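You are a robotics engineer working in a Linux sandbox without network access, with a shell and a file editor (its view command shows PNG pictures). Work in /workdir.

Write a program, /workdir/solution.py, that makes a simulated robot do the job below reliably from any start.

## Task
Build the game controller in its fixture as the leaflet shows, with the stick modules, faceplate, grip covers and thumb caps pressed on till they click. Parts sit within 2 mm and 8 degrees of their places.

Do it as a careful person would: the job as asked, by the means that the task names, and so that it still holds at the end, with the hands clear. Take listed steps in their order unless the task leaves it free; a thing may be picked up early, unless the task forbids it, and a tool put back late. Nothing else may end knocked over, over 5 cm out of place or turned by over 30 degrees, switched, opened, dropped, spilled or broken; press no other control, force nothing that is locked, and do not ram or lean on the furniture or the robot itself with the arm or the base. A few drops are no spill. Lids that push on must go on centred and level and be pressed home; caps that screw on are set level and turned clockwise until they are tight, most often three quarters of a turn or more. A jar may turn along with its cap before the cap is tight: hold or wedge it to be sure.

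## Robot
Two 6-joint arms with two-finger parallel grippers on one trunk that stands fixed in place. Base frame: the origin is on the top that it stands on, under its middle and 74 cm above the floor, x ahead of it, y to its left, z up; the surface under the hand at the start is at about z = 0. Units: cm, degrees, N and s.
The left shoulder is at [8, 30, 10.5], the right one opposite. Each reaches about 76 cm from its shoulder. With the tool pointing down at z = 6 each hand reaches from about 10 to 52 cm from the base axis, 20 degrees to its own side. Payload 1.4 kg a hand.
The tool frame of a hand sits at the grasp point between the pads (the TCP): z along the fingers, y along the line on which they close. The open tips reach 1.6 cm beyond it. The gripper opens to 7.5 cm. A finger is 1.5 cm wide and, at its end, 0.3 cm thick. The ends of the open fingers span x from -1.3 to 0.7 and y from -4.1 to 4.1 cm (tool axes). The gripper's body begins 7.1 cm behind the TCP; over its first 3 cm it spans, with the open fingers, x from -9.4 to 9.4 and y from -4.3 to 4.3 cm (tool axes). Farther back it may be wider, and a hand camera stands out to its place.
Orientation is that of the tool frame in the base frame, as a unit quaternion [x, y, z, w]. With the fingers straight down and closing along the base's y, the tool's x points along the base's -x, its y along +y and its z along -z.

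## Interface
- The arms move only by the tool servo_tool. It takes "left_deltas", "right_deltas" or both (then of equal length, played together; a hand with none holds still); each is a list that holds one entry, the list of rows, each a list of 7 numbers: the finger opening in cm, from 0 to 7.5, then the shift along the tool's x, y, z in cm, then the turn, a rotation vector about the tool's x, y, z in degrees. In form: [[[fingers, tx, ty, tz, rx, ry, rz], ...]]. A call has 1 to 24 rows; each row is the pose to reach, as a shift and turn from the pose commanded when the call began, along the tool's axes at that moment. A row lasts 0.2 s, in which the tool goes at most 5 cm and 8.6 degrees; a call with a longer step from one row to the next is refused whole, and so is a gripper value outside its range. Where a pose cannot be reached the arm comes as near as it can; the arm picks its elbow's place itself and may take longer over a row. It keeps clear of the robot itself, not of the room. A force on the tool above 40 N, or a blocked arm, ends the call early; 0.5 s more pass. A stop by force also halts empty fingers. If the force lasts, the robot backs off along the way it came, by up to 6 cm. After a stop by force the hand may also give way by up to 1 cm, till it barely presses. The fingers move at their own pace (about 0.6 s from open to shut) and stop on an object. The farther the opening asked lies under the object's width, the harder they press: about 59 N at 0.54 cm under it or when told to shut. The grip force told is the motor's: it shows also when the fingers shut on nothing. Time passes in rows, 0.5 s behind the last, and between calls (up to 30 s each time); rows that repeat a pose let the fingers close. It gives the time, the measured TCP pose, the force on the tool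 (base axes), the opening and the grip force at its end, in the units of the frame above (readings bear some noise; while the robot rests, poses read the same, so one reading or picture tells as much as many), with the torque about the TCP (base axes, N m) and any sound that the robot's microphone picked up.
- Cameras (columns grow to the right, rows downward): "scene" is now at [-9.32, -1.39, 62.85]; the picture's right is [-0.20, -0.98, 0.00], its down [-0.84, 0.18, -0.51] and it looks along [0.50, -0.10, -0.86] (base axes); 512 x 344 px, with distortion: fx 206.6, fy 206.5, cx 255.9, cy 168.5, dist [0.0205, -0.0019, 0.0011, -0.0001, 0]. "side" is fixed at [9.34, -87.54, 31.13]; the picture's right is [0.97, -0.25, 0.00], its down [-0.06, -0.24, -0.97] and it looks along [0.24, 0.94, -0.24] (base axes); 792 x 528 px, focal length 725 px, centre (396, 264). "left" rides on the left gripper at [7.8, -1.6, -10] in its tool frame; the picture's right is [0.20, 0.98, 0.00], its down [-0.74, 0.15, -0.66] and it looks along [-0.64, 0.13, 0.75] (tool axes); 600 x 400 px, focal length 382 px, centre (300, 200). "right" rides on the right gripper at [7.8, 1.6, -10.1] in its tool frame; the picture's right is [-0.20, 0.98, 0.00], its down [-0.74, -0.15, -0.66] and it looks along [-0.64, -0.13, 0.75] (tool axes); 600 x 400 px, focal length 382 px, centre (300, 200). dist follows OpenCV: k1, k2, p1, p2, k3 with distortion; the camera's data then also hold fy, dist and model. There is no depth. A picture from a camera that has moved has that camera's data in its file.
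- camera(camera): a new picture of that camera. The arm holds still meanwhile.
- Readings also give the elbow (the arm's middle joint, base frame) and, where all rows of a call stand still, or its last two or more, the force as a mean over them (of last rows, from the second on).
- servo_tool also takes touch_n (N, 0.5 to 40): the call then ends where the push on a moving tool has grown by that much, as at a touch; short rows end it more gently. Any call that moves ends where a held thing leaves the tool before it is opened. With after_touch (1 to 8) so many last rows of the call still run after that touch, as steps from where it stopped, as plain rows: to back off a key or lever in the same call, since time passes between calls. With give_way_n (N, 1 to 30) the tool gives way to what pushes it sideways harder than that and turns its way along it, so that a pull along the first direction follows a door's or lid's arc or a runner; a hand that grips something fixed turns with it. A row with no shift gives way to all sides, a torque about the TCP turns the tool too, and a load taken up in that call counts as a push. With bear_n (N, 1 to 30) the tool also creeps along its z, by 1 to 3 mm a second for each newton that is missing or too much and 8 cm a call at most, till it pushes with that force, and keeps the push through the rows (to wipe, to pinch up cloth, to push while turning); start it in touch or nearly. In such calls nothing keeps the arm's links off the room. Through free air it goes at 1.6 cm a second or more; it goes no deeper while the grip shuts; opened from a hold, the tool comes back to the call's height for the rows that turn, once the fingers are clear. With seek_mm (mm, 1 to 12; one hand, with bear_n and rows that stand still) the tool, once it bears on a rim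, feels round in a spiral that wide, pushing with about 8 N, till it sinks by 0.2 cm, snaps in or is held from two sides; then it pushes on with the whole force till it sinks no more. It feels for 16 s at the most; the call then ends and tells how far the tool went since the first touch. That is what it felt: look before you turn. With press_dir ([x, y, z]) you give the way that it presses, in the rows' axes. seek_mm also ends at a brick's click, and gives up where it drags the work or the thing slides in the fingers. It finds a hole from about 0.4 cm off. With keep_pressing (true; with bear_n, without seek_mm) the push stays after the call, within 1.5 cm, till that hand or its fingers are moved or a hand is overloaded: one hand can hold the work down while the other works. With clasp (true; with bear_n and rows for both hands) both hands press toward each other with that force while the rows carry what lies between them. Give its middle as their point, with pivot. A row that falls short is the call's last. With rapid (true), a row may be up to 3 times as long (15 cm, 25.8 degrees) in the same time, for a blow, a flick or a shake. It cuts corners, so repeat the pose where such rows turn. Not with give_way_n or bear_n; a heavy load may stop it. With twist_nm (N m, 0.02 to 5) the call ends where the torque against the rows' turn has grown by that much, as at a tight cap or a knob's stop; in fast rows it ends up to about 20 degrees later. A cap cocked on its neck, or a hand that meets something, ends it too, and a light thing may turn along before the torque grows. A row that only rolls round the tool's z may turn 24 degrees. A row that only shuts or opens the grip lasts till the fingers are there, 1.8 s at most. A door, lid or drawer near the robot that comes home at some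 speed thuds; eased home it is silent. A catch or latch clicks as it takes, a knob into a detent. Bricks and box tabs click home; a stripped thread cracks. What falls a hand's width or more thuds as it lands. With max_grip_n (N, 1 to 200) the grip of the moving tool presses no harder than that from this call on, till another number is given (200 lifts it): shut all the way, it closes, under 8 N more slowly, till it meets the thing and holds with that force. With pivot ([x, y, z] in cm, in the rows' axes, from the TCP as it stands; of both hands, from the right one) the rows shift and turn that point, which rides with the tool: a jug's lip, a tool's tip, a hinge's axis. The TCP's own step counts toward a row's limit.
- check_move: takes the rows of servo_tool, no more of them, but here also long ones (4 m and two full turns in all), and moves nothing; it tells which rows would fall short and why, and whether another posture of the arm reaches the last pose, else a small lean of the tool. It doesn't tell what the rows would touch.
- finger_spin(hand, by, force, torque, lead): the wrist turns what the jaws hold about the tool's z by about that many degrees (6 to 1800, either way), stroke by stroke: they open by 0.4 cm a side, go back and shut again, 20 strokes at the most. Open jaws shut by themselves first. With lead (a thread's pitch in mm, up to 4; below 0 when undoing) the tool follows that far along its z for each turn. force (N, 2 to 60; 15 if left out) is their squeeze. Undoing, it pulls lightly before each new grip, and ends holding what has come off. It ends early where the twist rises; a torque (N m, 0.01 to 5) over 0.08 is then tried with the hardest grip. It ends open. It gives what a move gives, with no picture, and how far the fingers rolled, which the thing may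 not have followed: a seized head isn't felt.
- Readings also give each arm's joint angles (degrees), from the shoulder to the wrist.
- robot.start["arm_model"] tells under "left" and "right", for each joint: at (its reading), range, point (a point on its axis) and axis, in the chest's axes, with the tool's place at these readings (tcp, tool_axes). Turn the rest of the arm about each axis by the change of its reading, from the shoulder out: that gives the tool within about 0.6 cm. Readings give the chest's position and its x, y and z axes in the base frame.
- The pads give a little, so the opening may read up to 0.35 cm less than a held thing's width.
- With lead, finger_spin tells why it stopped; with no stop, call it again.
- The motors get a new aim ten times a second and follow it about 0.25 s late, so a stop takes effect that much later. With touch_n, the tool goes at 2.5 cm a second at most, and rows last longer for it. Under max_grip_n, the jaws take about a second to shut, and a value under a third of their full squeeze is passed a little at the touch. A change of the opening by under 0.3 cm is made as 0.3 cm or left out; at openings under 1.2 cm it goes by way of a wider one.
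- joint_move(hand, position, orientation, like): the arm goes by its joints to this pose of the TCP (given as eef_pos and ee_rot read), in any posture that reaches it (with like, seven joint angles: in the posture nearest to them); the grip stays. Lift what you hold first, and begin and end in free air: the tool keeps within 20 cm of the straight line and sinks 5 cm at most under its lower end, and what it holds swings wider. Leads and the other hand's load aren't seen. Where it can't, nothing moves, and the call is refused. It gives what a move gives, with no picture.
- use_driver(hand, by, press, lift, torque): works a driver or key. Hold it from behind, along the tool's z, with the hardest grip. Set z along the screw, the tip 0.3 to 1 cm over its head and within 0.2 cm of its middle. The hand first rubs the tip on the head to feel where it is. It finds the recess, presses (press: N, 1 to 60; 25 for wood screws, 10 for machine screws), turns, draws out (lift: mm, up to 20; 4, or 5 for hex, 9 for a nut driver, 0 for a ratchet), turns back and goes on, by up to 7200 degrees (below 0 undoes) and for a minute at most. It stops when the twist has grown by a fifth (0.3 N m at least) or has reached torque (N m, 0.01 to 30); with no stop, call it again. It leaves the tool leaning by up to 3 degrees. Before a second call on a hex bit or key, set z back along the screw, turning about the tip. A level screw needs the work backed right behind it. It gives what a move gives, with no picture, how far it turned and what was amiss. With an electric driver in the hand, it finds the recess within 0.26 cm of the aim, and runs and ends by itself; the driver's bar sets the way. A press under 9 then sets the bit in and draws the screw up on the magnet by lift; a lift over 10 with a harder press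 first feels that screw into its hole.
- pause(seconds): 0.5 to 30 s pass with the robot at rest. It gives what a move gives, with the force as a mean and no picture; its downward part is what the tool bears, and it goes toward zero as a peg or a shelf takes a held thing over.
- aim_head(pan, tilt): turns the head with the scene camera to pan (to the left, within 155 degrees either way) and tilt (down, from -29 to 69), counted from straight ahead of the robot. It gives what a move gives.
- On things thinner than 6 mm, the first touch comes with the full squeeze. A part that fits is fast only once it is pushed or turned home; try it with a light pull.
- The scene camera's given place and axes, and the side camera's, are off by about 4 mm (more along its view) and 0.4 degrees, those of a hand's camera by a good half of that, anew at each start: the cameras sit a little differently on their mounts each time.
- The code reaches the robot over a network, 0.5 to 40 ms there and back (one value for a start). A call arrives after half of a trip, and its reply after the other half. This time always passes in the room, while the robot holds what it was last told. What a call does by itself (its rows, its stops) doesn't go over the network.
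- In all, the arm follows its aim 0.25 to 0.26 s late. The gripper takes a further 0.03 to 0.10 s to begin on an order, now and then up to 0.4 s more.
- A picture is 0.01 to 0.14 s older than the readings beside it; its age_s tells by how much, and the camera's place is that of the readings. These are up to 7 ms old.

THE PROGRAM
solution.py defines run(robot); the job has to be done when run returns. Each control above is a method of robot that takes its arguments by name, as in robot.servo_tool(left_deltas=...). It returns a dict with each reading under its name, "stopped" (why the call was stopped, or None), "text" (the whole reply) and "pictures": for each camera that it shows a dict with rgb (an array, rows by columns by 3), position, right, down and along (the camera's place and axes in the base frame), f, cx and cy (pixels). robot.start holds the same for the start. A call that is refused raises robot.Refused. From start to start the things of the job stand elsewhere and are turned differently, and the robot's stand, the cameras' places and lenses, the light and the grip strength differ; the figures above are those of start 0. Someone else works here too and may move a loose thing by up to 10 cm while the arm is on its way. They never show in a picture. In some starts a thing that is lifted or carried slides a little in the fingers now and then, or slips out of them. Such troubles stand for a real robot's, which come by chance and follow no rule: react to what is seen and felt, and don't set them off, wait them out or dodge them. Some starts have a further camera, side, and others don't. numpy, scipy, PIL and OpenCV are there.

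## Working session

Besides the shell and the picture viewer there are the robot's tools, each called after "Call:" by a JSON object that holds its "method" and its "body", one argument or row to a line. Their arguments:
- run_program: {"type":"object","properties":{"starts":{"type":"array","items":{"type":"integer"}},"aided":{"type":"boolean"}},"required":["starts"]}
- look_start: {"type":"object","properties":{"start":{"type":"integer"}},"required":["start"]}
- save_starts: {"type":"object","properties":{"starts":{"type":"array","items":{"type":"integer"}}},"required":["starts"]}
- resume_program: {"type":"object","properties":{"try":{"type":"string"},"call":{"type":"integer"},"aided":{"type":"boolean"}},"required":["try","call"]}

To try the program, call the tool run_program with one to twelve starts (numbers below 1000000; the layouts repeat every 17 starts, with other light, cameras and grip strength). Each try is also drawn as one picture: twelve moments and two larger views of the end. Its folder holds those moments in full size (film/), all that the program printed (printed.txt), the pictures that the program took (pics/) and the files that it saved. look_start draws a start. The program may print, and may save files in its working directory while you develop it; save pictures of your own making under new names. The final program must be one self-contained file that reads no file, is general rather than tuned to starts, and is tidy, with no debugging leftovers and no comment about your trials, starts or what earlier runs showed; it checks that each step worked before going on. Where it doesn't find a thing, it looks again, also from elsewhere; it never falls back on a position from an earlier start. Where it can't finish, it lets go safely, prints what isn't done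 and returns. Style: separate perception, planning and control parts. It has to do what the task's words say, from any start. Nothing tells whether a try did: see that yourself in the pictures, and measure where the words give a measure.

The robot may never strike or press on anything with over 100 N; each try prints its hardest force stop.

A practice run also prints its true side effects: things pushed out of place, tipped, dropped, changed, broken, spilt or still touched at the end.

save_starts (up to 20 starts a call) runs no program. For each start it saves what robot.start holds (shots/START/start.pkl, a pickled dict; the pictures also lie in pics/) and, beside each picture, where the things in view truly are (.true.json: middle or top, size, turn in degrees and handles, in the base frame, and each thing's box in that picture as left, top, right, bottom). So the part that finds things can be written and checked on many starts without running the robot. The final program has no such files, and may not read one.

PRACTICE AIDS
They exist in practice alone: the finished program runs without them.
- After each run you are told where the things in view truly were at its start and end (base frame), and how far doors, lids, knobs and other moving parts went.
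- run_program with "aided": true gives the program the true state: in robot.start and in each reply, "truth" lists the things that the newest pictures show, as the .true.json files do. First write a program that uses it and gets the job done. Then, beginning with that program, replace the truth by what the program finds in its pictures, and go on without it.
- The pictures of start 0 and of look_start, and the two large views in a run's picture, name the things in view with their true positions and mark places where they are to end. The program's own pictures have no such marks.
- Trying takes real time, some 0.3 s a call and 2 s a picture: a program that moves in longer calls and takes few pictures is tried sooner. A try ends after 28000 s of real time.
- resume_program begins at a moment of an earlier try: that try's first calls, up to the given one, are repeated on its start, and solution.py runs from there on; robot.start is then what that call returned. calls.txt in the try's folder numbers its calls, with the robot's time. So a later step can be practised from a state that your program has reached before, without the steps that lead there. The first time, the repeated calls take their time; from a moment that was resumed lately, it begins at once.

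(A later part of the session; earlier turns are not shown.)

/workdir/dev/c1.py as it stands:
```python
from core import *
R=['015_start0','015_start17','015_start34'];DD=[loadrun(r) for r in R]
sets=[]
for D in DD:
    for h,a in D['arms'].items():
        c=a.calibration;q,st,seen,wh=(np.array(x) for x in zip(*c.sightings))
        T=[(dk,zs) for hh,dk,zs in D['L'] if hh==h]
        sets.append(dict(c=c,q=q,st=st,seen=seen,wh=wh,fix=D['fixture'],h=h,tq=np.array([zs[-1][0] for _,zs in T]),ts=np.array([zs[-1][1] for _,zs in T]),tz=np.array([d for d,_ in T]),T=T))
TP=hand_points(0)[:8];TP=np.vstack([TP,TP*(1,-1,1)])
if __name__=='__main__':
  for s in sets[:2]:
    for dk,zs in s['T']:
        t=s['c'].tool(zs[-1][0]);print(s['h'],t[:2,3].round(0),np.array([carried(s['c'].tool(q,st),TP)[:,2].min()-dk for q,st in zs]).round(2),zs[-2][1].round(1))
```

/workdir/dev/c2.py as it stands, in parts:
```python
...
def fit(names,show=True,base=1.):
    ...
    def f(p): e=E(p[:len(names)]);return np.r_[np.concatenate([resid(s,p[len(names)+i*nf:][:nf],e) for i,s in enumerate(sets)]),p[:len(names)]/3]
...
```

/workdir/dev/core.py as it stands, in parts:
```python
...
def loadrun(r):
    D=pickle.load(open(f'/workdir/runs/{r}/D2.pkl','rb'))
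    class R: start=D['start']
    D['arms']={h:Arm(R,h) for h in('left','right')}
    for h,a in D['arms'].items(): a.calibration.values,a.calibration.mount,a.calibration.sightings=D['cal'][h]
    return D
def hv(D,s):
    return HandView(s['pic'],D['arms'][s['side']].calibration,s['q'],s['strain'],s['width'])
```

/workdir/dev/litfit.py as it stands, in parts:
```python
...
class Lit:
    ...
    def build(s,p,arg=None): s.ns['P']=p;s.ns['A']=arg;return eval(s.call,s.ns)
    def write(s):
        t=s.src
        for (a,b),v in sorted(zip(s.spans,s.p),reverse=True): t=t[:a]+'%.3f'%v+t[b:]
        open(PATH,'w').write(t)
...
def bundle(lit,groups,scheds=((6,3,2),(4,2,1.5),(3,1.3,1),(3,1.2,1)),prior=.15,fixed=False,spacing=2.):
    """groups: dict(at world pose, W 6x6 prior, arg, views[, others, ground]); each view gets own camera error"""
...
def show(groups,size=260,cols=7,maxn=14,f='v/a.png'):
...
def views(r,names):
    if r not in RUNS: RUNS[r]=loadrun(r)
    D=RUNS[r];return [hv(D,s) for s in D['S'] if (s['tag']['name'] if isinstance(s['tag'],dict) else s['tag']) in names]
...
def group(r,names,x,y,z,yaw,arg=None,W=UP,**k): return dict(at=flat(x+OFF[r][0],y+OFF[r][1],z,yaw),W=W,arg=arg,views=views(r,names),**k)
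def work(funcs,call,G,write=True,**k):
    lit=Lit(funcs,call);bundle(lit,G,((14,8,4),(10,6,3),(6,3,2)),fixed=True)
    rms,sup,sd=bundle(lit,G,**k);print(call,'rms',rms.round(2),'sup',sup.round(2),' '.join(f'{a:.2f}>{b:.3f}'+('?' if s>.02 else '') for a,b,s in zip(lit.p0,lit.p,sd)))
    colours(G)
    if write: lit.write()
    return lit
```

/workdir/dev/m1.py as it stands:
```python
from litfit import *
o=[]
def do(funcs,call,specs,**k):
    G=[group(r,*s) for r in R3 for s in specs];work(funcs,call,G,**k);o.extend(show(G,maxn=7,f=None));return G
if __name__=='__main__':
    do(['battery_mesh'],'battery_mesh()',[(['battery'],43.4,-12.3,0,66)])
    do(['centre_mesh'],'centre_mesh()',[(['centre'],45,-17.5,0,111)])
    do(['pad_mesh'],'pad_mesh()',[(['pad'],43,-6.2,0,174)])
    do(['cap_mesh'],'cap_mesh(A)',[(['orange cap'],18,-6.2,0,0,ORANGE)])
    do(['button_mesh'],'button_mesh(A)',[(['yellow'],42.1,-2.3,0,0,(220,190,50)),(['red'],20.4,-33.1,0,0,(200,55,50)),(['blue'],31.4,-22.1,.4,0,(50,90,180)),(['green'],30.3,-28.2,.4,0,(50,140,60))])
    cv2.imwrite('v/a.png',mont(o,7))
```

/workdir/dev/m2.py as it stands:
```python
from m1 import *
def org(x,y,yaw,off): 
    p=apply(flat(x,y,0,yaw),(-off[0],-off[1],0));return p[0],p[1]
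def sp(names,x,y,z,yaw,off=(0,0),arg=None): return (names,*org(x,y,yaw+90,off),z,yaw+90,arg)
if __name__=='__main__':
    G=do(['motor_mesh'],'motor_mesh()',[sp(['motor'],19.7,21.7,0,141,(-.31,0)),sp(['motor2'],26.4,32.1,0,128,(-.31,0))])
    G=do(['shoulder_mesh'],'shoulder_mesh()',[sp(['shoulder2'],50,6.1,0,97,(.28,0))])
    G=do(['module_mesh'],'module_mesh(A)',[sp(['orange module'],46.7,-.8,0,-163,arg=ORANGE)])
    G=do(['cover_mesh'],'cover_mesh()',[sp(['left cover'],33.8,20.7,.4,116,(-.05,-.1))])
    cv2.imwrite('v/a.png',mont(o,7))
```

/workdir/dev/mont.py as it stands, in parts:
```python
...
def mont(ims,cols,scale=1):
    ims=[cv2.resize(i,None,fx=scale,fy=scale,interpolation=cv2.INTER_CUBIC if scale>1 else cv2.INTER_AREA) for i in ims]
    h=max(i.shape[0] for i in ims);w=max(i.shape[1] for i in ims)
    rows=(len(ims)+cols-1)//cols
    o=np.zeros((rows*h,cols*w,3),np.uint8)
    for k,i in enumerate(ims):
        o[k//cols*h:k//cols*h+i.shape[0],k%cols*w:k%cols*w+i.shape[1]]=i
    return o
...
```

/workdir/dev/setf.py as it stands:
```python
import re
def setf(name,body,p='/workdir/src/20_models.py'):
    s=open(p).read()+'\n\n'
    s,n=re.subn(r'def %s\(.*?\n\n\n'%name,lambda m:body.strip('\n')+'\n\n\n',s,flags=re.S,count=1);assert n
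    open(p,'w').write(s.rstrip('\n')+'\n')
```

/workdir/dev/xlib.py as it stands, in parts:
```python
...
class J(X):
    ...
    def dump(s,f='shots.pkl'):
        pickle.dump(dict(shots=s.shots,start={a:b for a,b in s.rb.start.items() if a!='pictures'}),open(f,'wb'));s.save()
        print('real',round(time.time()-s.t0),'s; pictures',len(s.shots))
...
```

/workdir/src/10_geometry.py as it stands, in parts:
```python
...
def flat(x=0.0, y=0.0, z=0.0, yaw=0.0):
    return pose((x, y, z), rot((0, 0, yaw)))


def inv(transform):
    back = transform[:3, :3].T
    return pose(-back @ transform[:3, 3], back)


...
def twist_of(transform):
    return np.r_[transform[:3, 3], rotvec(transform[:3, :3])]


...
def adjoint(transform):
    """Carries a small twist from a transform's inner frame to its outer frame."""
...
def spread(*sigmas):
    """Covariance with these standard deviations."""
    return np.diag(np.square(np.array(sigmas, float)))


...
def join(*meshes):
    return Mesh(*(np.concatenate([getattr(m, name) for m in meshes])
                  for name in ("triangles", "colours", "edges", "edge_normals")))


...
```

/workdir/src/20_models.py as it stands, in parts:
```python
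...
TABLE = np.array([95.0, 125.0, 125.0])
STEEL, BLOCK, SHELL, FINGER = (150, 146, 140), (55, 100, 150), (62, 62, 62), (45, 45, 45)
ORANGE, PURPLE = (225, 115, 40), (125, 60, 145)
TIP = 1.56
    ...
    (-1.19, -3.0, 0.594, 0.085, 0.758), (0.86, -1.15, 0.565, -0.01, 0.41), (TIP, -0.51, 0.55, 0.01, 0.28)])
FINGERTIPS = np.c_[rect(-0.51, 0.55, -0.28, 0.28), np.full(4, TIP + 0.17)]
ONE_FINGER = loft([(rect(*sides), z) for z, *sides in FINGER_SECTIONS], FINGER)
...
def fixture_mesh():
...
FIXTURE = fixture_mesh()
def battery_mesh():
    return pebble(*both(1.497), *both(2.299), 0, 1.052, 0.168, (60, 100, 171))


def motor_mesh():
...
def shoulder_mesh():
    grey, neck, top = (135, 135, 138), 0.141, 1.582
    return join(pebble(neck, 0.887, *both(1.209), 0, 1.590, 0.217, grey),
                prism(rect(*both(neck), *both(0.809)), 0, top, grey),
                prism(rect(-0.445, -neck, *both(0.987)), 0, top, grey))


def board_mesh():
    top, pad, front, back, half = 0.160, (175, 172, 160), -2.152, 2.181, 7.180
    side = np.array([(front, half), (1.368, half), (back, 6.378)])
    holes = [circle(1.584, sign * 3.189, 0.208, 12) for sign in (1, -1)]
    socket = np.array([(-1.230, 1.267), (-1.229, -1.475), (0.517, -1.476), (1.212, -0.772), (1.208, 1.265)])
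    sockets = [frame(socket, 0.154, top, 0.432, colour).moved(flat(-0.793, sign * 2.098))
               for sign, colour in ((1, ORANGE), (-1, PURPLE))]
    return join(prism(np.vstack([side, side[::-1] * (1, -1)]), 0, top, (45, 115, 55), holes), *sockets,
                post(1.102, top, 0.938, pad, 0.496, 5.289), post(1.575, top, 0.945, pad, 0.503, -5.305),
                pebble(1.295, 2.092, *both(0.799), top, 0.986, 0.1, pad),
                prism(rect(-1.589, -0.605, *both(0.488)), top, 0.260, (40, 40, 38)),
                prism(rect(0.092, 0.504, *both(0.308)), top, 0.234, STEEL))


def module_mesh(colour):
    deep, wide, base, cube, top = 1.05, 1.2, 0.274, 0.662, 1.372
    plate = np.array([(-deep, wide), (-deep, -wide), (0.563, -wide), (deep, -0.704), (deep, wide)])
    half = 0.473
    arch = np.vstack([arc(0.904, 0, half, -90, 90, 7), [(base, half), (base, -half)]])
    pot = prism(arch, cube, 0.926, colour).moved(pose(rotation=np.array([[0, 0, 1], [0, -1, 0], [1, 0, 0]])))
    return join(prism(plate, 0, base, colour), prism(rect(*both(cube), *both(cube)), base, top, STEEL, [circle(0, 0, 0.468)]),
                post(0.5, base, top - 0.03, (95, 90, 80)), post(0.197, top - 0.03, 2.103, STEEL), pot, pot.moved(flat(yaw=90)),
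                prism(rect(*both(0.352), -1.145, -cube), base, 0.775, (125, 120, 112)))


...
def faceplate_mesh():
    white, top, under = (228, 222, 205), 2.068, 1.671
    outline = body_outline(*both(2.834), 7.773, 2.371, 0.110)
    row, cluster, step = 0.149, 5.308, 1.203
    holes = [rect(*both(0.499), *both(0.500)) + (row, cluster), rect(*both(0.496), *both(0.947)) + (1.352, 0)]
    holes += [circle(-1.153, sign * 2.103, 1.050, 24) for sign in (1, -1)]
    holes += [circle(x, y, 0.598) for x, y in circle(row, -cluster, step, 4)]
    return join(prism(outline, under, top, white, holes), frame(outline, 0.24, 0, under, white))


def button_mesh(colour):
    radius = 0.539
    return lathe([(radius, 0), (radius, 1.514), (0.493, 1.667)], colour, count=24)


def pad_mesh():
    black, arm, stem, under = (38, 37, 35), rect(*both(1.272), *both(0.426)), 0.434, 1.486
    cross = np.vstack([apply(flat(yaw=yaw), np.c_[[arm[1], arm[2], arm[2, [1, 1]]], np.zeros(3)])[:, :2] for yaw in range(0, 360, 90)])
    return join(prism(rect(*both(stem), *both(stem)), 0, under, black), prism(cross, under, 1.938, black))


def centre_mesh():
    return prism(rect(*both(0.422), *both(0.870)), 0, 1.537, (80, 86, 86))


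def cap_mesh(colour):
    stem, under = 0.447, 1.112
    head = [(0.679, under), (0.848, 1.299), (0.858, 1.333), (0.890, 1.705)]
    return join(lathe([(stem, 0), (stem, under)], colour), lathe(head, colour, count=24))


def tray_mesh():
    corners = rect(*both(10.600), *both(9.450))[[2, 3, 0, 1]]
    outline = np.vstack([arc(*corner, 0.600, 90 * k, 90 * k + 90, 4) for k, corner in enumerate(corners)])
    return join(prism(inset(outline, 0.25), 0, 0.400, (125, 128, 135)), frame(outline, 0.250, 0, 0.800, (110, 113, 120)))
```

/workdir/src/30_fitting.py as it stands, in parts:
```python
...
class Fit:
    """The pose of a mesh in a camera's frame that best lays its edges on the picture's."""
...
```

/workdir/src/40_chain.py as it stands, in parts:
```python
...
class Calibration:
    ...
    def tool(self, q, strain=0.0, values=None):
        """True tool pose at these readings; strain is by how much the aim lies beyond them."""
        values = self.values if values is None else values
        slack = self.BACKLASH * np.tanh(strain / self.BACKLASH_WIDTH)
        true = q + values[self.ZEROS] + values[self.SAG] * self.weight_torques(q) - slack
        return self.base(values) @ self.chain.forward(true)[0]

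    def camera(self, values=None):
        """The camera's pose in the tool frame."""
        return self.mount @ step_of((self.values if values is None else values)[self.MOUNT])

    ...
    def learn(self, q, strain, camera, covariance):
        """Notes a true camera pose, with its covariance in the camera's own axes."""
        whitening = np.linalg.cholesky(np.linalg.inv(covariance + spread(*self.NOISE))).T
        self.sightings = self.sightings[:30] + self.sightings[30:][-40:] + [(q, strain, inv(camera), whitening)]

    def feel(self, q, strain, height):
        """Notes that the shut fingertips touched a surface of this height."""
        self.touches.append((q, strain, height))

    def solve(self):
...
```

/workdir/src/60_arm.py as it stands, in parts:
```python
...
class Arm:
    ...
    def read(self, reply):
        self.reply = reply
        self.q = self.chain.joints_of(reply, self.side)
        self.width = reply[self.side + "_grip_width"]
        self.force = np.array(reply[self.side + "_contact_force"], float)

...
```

View /workdir/dev/v/a.png

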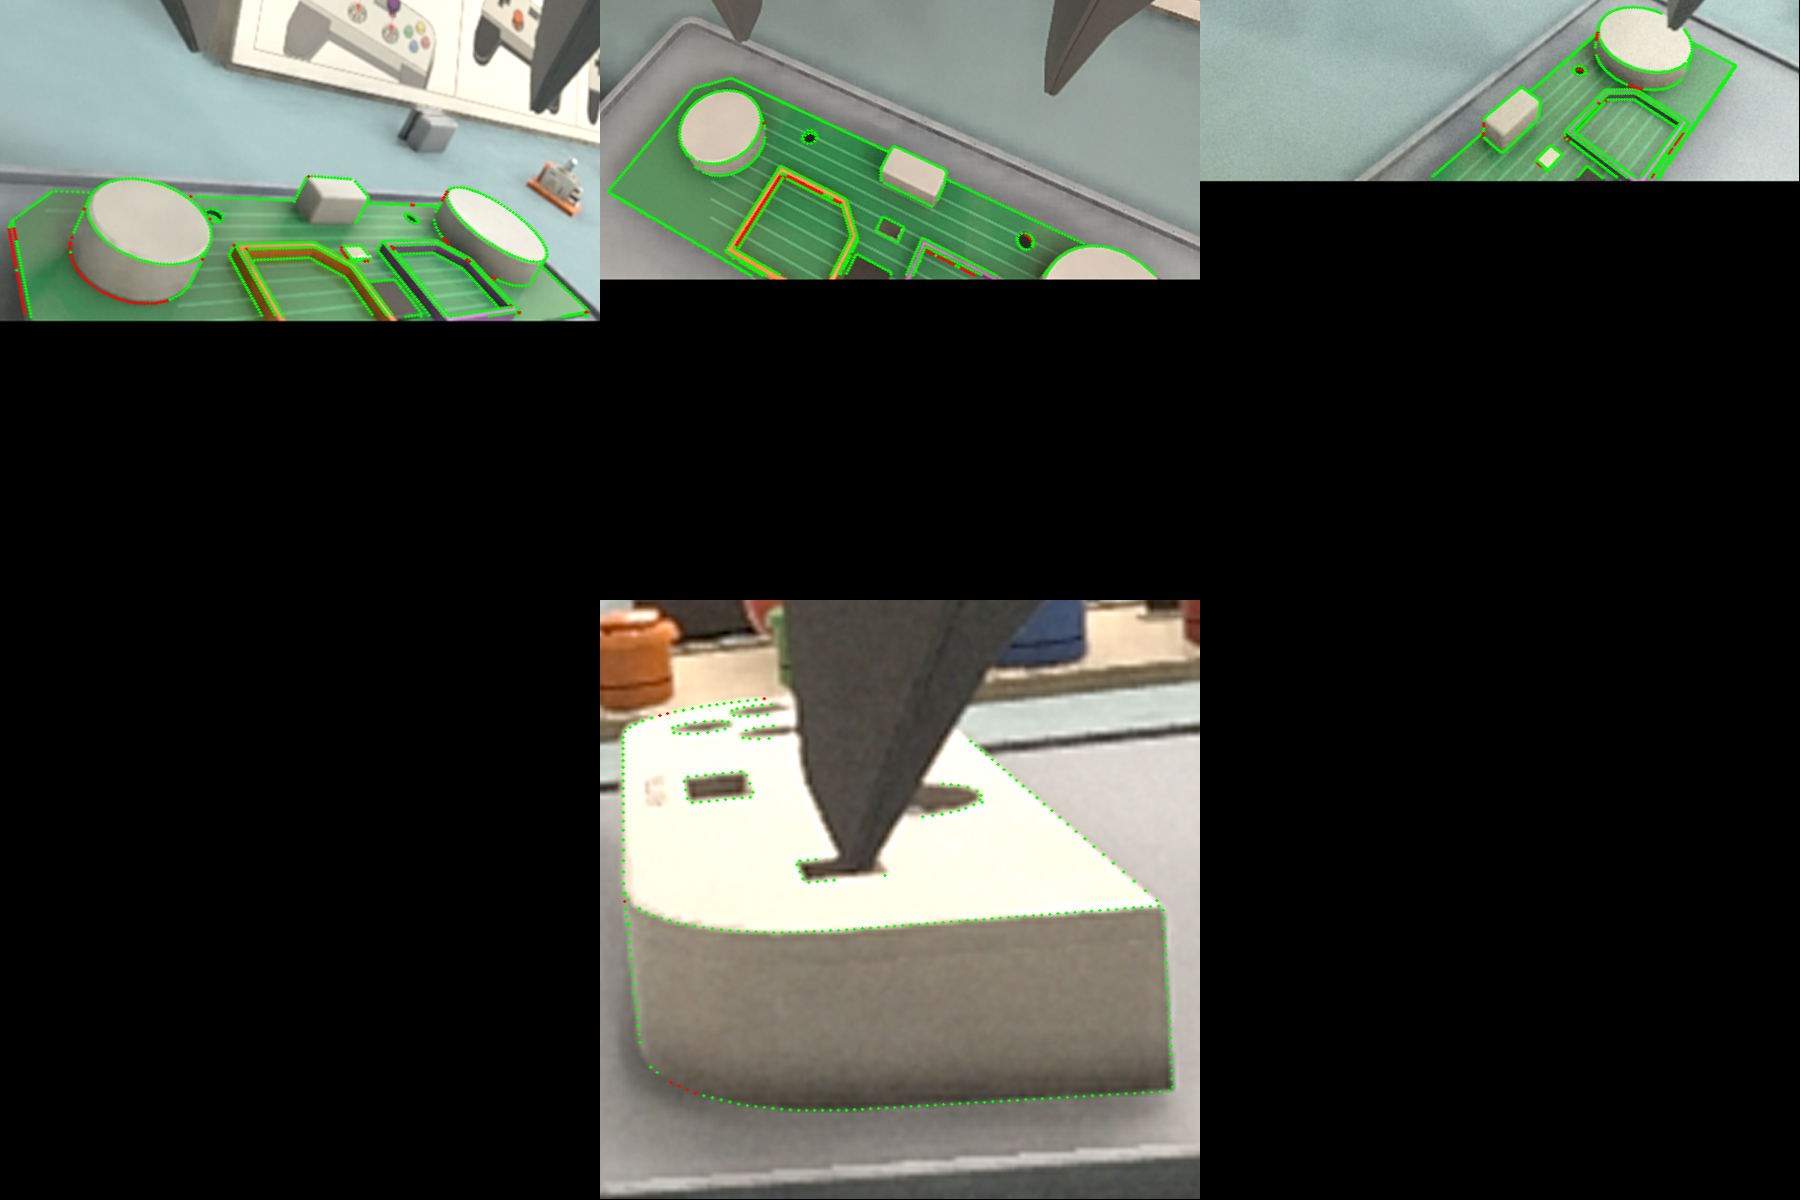

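View /workdir/dev/v/b.png

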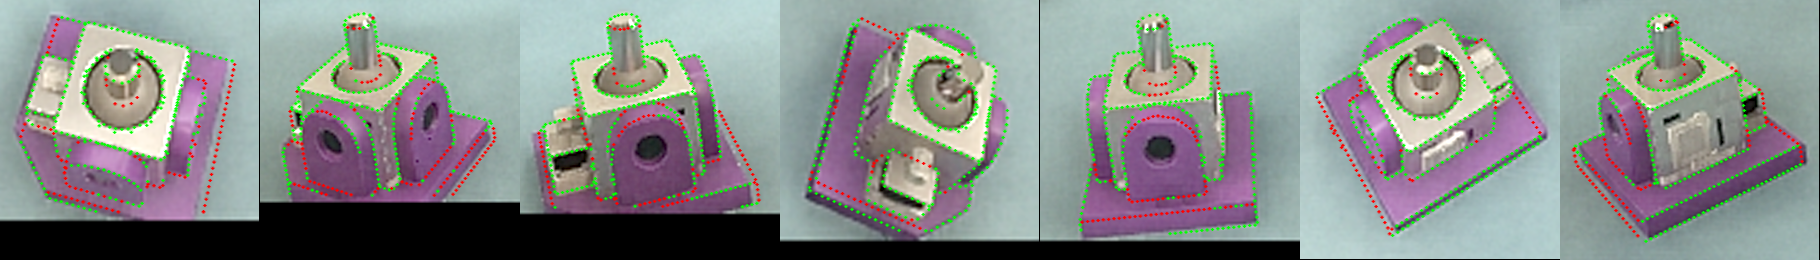

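```bash
cd /workdir/dev && python3 - <<'E'
p='/workdir/src/20_models.py';s=open(p).read()
import re
s,n=re.subn(r"deep, wide, base, cube, top = 1.05, 1.2,","deep, left, right, base, cube, top = 1.030, 1.050, 1.300,",s);assert n
s,n=re.subn(r"plate = np.array\(\[\(-deep, wide\).*","plate = np.array([(-deep, left), (-deep, -right), (0.480, -right), (deep, -0.730), (deep, left)])",s);assert n
s,n=re.subn(r"socket = np.array.*","deep, left, right = 1.220, 1.266, 1.475\n    socket = np.array([(-deep, left), (-deep, -right), (0.520, -right), (deep, -0.772), (deep, left)])",s);assert n
s,n=re.subn(r"front, back, half = (0.\d+), \(175, 172, 160\), -2.\d+, 2.\d+,",r"back, half = \1, (140, 145, 133), 2.170,",s);assert n
s=s.replace("[(front, half), (1.","[(-back, half), (1.").replace("(45, 115, 55)","(50, 100, 60)").replace("(228, 222, 205)","(185, 190, 175)").replace("(225, 115, 40), (125, 60, 145)","(160, 85, 32), (88, 55, 100)").replace("(38, 37, 35)","(28, 29, 27)")
open(p,'w').write(s)
E
cat > m4.py <<'E'
from m2 import *
if __name__=='__main__':
    G=do(['module_mesh'],'module_mesh(A)',[sp(['orange module'],46.7,-.8,0,-163,(0,-.12),arg=ORANGE),(['purple module'],17.95,-13.39,0,152,PURPLE)]);o[:]=show(G[1:2],200,f=None)
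    W=np.linalg.inv(spread(1,1,.3,.5,.5,20))
    G=[group(r,['board','left cover'],41.6-.25,17.2,1.35,0,W=W) for r in R3];work(['board_mesh'],'board_mesh()',G);B=[g['at'] for g in G]
    bm=Lit(['board_mesh'],'board_mesh()');bm=bm.build(bm.p)
    G=[group(r,['tray','left cover','board'],34.2,17.2,0,0,others=[(bm,b)]) for r,b in zip(R3,B)]+[group(r,['tray','green','blue','faceplate'],34.2,-29.2,0,0,others=[(faceplate_mesh(),flat(40.65+OFF[r][0],-29.2+OFF[r][1],.44))]) for r in R3]
    work(['tray_mesh'],'tray_mesh()',G);print([twist_of(inv(RUNS[r]['fixture'])@g['at']).round(2) for r,g in zip(R3+R3,G)])
    G=[dict(at=RUNS[r]['fixture'],W=np.linalg.inv(spread(.02,.02,.002,.02,.02,.05)),views=views(r,['cal'])) for r in R3]
    work(['fixture_mesh','grip_outline'],'fixture_mesh()',G,prior=.05,spacing=4.)
    cv2.imwrite('v/a.png',mont(o,7))
E
time python3 m4.py
```

```text
module_mesh(A) rms 0.32 sup 0.75 1.03>1.054 1.05>1.104 1.30>1.308 0.27>0.278 0.66>0.662 1.37>1.384 0.48>0.451 0.73>0.710 0.47>0.470 0.90>0.916 0.93>0.923 0.47>0.469 0.20>0.198 2.10>2.113 0.35>0.354 1.15>1.148 0.78>0.787
   colour (95, 90, 80) [91. 88. 77.] sd 0.18
   colour (125, 120, 112) [118. 113.  96.] sd 0.33
   colour (150, 146, 140) [128. 129. 118.] sd 0.21
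   colour (160, 85, 32) [138.  79.  34.] sd 0.2
   colour (88, 55, 100) [75. 50. 86.] sd 0.14
board_mesh() rms 0.32 sup 0.77 0.16>0.161 2.17>2.166 7.18>7.182 1.37>1.354 6.38>6.379 1.58>1.570 3.19>3.189 0.21>0.206 1.22>1.216 1.27>1.263 1.48>1.473 0.52>0.524 0.77>0.773 0.15>0.148 0.43>0.439 0.79>0.819 2.10>2.099 1.10>1.102 0.94>0.939 0.50>0.482 5.29>5.291 1.57>1.576 0.94>0.944 0.50>0.488 5.30>5.305 1.29>1.280 2.09>2.077 0.80>0.800 0.99>0.987 1.59>1.605 0.60>0.620 0.49>0.487 0.26>0.261 0.09>0.076 0.50>0.488 0.31>0.308 0.23>0.235
   colour (40, 40, 38) [45. 47. 41.] sd 0.24
   colour (50, 100, 60) [50. 97. 60.] sd 0.1
   colour (88, 55, 100) [82. 58. 92.] sd 0.38
   colour (140, 145, 133) [133. 142. 130.] sd 0.15
   colour (150, 146, 140) [135. 142. 122.] sd 0.29
   colour (160, 85, 32) [137.  78.  25.] sd 0.29
tray_mesh() rms 0.22 sup 0.74 10.60>10.526 9.45>9.293 0.60>0.635 0.40>0.417 0.25>0.249 0.80>0.695
   colour (110, 113, 120) [ 97. 118. 116.] sd 0.27
   colour (125, 128, 135) [105. 125. 124.] sd 0.17
[array([ 3.2 , 23.28,  0.08, -0.07,  0.3 , -0.07]), array([ 3.2 , 23.25,  0.07, -0.08,  0.19,  0.03]), array([ 3.15, 23.16,  0.05,  0.03,  0.31, -0.12]), array([  3.1 , -23.14,   0.03,  -0.04,   0.31,  -0.02]), array([  3.14, -23.15,   0.07,  -0.02,   0.25,   0.05]), array([  3.1 , -23.14,   0.05,  -0.07,   0.31,   0.03])]
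fixture_mesh() rms 0.26 sup 0.82 1.07>1.073 7.90>7.882 4.41>4.403 3.93>3.922 5.29>5.286 4.55>4.541 5.75>5.738 4.84>4.829 6.46>6.454 4.70>4.693 7.22>7.202 4.18>4.183 7.79>7.770 3.45>3.444 8.00>7.986 1.21>1.257 1.54>1.597 2.73>2.781 2.09>2.156 0.94>0.945 4.75>4.747 7.74>7.776 2.40>2.400 0.24>0.244 3.15>3.153 4.85>4.838 3.16>3.146 3.20>3.195 2.45>2.501 2.26>2.307 0.26>0.254 6.11>6.088 6.78>6.763 9.96>9.921 0.15>0.098 0.17>0.177 0.71>0.727 1.24>1.222 7.97>7.958 8.98>8.964 4.11>4.100 3.00>2.999 5.00>4.993 2.02>2.069 0.39>0.381 0.19>0.171 3.58>3.635 0.35>0.349 0.04>0.040 5.11>5.101 6.10>6.089 2.54>2.588 0.35>0.351 1.65>1.703 3.03>3.081 3.16>3.160 1.45>1.441 5.54>5.528 7.47>7.455 0.13>0.131 2.69>2.741 2.02>2.030 1.01>1.022 2.97>2.968 4.81>4.815 5.83>5.813 2.17>2.171 0.35>0.349 3.04>3.031 2.50>2.487 0.15>0.143 2.03>2.079
   colour (52, 52, 52) [52. 57. 56.] sd 0.13
   colour (55, 100, 150) [ 53.  83. 111.] sd 0.12
   colour (62, 62, 62) [50. 55. 54.] sd 0.18
   colour (150, 146, 140) [128. 141. 140.] sd 0.16
   colour (95, 125, 125) [ 91. 113. 112.] sd 0.18
real	0m41.579s
user	0m49.794s
sys	0m0.910s
```

View /workdir/dev/v/a.png

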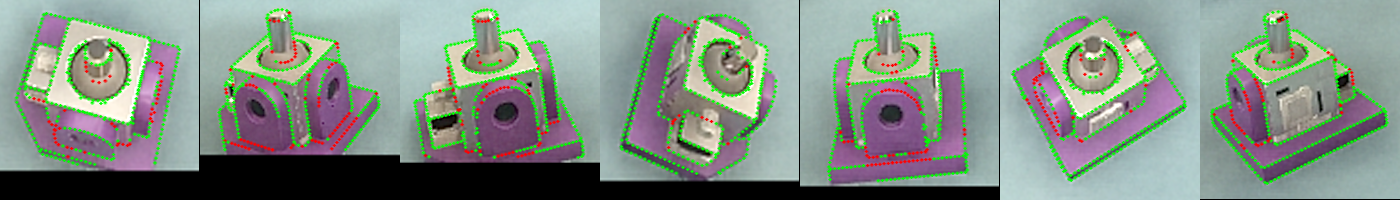

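```bash
cd /workdir/dev && python3 - <<'E'
p='/workdir/src/20_models.py';s=open(p).read()
import re
for a in('1.257, 1.597, 2.781, 2.156','2.501, 2.307','floor, 2.069','seat, 3.635','floor, 2.588','(grip, 1.703)','rim, 3.081','grip_floor, 2.741','floor, 2.079'):
    assert s.count(a)==1,a
    s=s.replace(a,re.sub(r'\d\.\d\d\d',lambda m:'%.3f'%(float(m[0])-.05),a))
s=s.replace('TIP + 0.17','TIP + 0.12').replace('(150, 146, 140), (55, 100, 150), (62, 62, 62)','(138, 142, 135), (55, 90, 125), (56, 59, 58)').replace('(52, 52, 52)','(48, 50, 50)')
open(p,'w').write(s)
E
cat > recal.py <<'E'
from core import *
for r in ['015_start0','015_start17','015_start34']:
    D=loadrun(r);F=D['fixture']
    for h,a in D['arms'].items():
        c=a.calibration;c.sightings=[];sup=[]
        for s in D['S']:
            if s['tag']=='cal' and s['side']==h:
                v=hv(D,s);f=Fit(v,FIXTURE,inv(v.camera)@F,spread(2,2,2,6,6,6),v.up);sup.append(f.support)
                c.learn(v.q,v.strain,F@inv(f.at),adjoint(f.at)@f.covariance@adjoint(f.at).T)
        for hh,dk,zs in D['L']:
            if hh==h: c.feel(*zs[-1],1.207*(dk>0))
        c.solve();print(np.mean(sup).round(2),c.solve().max().round(1),c.values[:18].round(2))
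    for s in D['S']:
        c=D['arms'][s['side']].calibration;s['camera']=c.tool(s['q'],s['strain'])@c.camera();s['mount']=c.camera()
    D['cal']={h:(a.calibration.values,a.calibration.mount,a.calibration.sightings) for h,a in D['arms'].items()};del D['arms']
    pickle.dump(D,open(f'/workdir/runs/{r}/D2.pkl','wb'))
E
python3 recal.py; sed -i "s/tz=np.array(\[d for d,_ in T\])/tz=np.array([1.207*(d>0) for d,_ in T])/" c1.py; python3 - <<'E'
from c2 import *
fit(['table','tip'],False);fit(['table','tip','scale','tiltx','tilty'],False)
E
cat > m5.py <<'E'
from m2 import *
UZ=np.linalg.inv(spread(1,1,.15,.2,.2,20))
def do2(funcs,call,specs):
    G=[group(r,*s,W=UZ) for r in R3 for s in specs];lit=Lit(funcs,call);bundle(lit,G,((14,8,4),(10,6,3),(6,3,2)),fixed=True);rms,sup,sd=bundle(lit,G)
    print(call,rms.round(2),sup.round(2),' '.join(f'{a:.2f}>{b:.3f}' for a,b in zip(lit.p0,lit.p) if abs(a-b)>.012),'z',np.round([g['at'][2,3] for g in G],2));lit.write()
do2(['battery_mesh'],'battery_mesh()',[(['battery'],43.4,-12.3,0,66,None)])
do2(['centre_mesh'],'centre_mesh()',[(['centre'],45,-17.5,0,111,None)])
do2(['pad_mesh'],'pad_mesh()',[(['pad'],43,-6.2,0,174,None)])
do2(['cap_mesh'],'cap_mesh(A)',[(['orange cap'],18,-6.2,0,0,ORANGE)])
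do2(['button_mesh'],'button_mesh(A)',[(['yellow'],42.1,-2.3,0,0,(180,155,34)),(['red'],20.4,-33.1,0,0,(150,50,45)),(['blue'],31.4,-22.1,.4,0,(46,93,164)),(['green'],30.3,-28.2,.4,0,(40,119,58))])
do2(['motor_mesh'],'motor_mesh()',[sp(['motor'],19.7,21.7,0,141,(-.31,0)),sp(['motor2'],26.4,32.1,0,128,(-.31,0))])
do2(['shoulder_mesh'],'shoulder_mesh()',[sp(['shoulder2'],50,6.1,0,97,(.28,0))])
do2(['module_mesh'],'module_mesh(A)',[sp(['orange module'],46.7,-.8,0,-163,(0,-.12),arg=ORANGE),(['purple module'],17.95,-13.39,0,152,PURPLE)])
E
python3 m5.py
```

```text
0.8 2.8 [ 1.65 -0.16 -0.1   0.05 -0.87 -0.04  0.17  0.53  0.43  2.42  0.36  1.41  0.    0.03 -0.03  0.49  0.79  0.  ]
0.86 1.9 [ 1.25 -0.27  0.05 -0.1  -1.58 -0.04 -0.15  0.71  0.93  0.81 -0.94 -0.43  0.    0.06 -0.02  0.65  0.77  0.  ]
0.82 2.6 [ 1.69 -0.15 -0.14  0.08 -0.86 -0.06  0.24  0.25  0.34  2.38  0.34  1.32  0.    0.04  0.02  0.45  0.77  0.  ]
0.8 3.2 [ 1.25 -0.34  0.05 -0.1  -1.59 -0.03 -0.1   0.93  0.55  0.78 -0.91 -0.4   0.    0.05  0.04  0.59  0.75  0.  ]
0.78 2.3 [ 0.64  0.34 -0.05  0.1  -0.8  -0.04  0.18  0.36  0.68  2.25  0.39  1.43  0.    0.03 -0.03  0.35  0.85  0.  ]
0.83 2.5 [ 0.26  0.23  0.04 -0.1  -1.54 -0.03 -0.12  0.77  0.9   0.84 -0.91 -0.42  0.    0.05 -0.02  0.67  0.64  0.  ]
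269 {'table': -0.01, 'tip': 0.15} zrms 0.054 cam [0.048 0.054 0.032 0.111 0.113 0.085]
264 {'table': -0.01, 'tip': 0.16, 'scale': 0.05, 'tiltx': -0.05, 'tilty': -0.11} zrms 0.055 cam [0.047 0.053 0.032 0.112 0.112 0.083]
battery_mesh() 0.14 0.94  z [-0.12 -0.09 -0.09]
centre_mesh() 0.29 0.76  z [0.01 0.02 0.03]
pad_mesh() 0.32 0.75  z [0.04 0.04 0.04]
cap_mesh(A) 0.25 0.87 1.11>1.099 1.30>1.283 1.71>1.692 z [0.1  0.09 0.07]
button_mesh(A) 0.21 0.86 1.51>1.493 1.67>1.653 z [0.1  0.15 0.55 0.52 0.13 0.1  0.56 0.52 0.1  0.15 0.53 0.53]
motor_mesh() 0.34 0.74 1.42>1.404 1.33>1.316 0.99>0.975 z [0.09 0.09 0.07 0.06 0.07 0.06]
shoulder_mesh() 0.29 0.65  z [ 0.01  0.03 -0.05]
module_mesh(A) 0.32 0.75  z [0.07 0.07 0.07 0.07 0.07 0.07]
```

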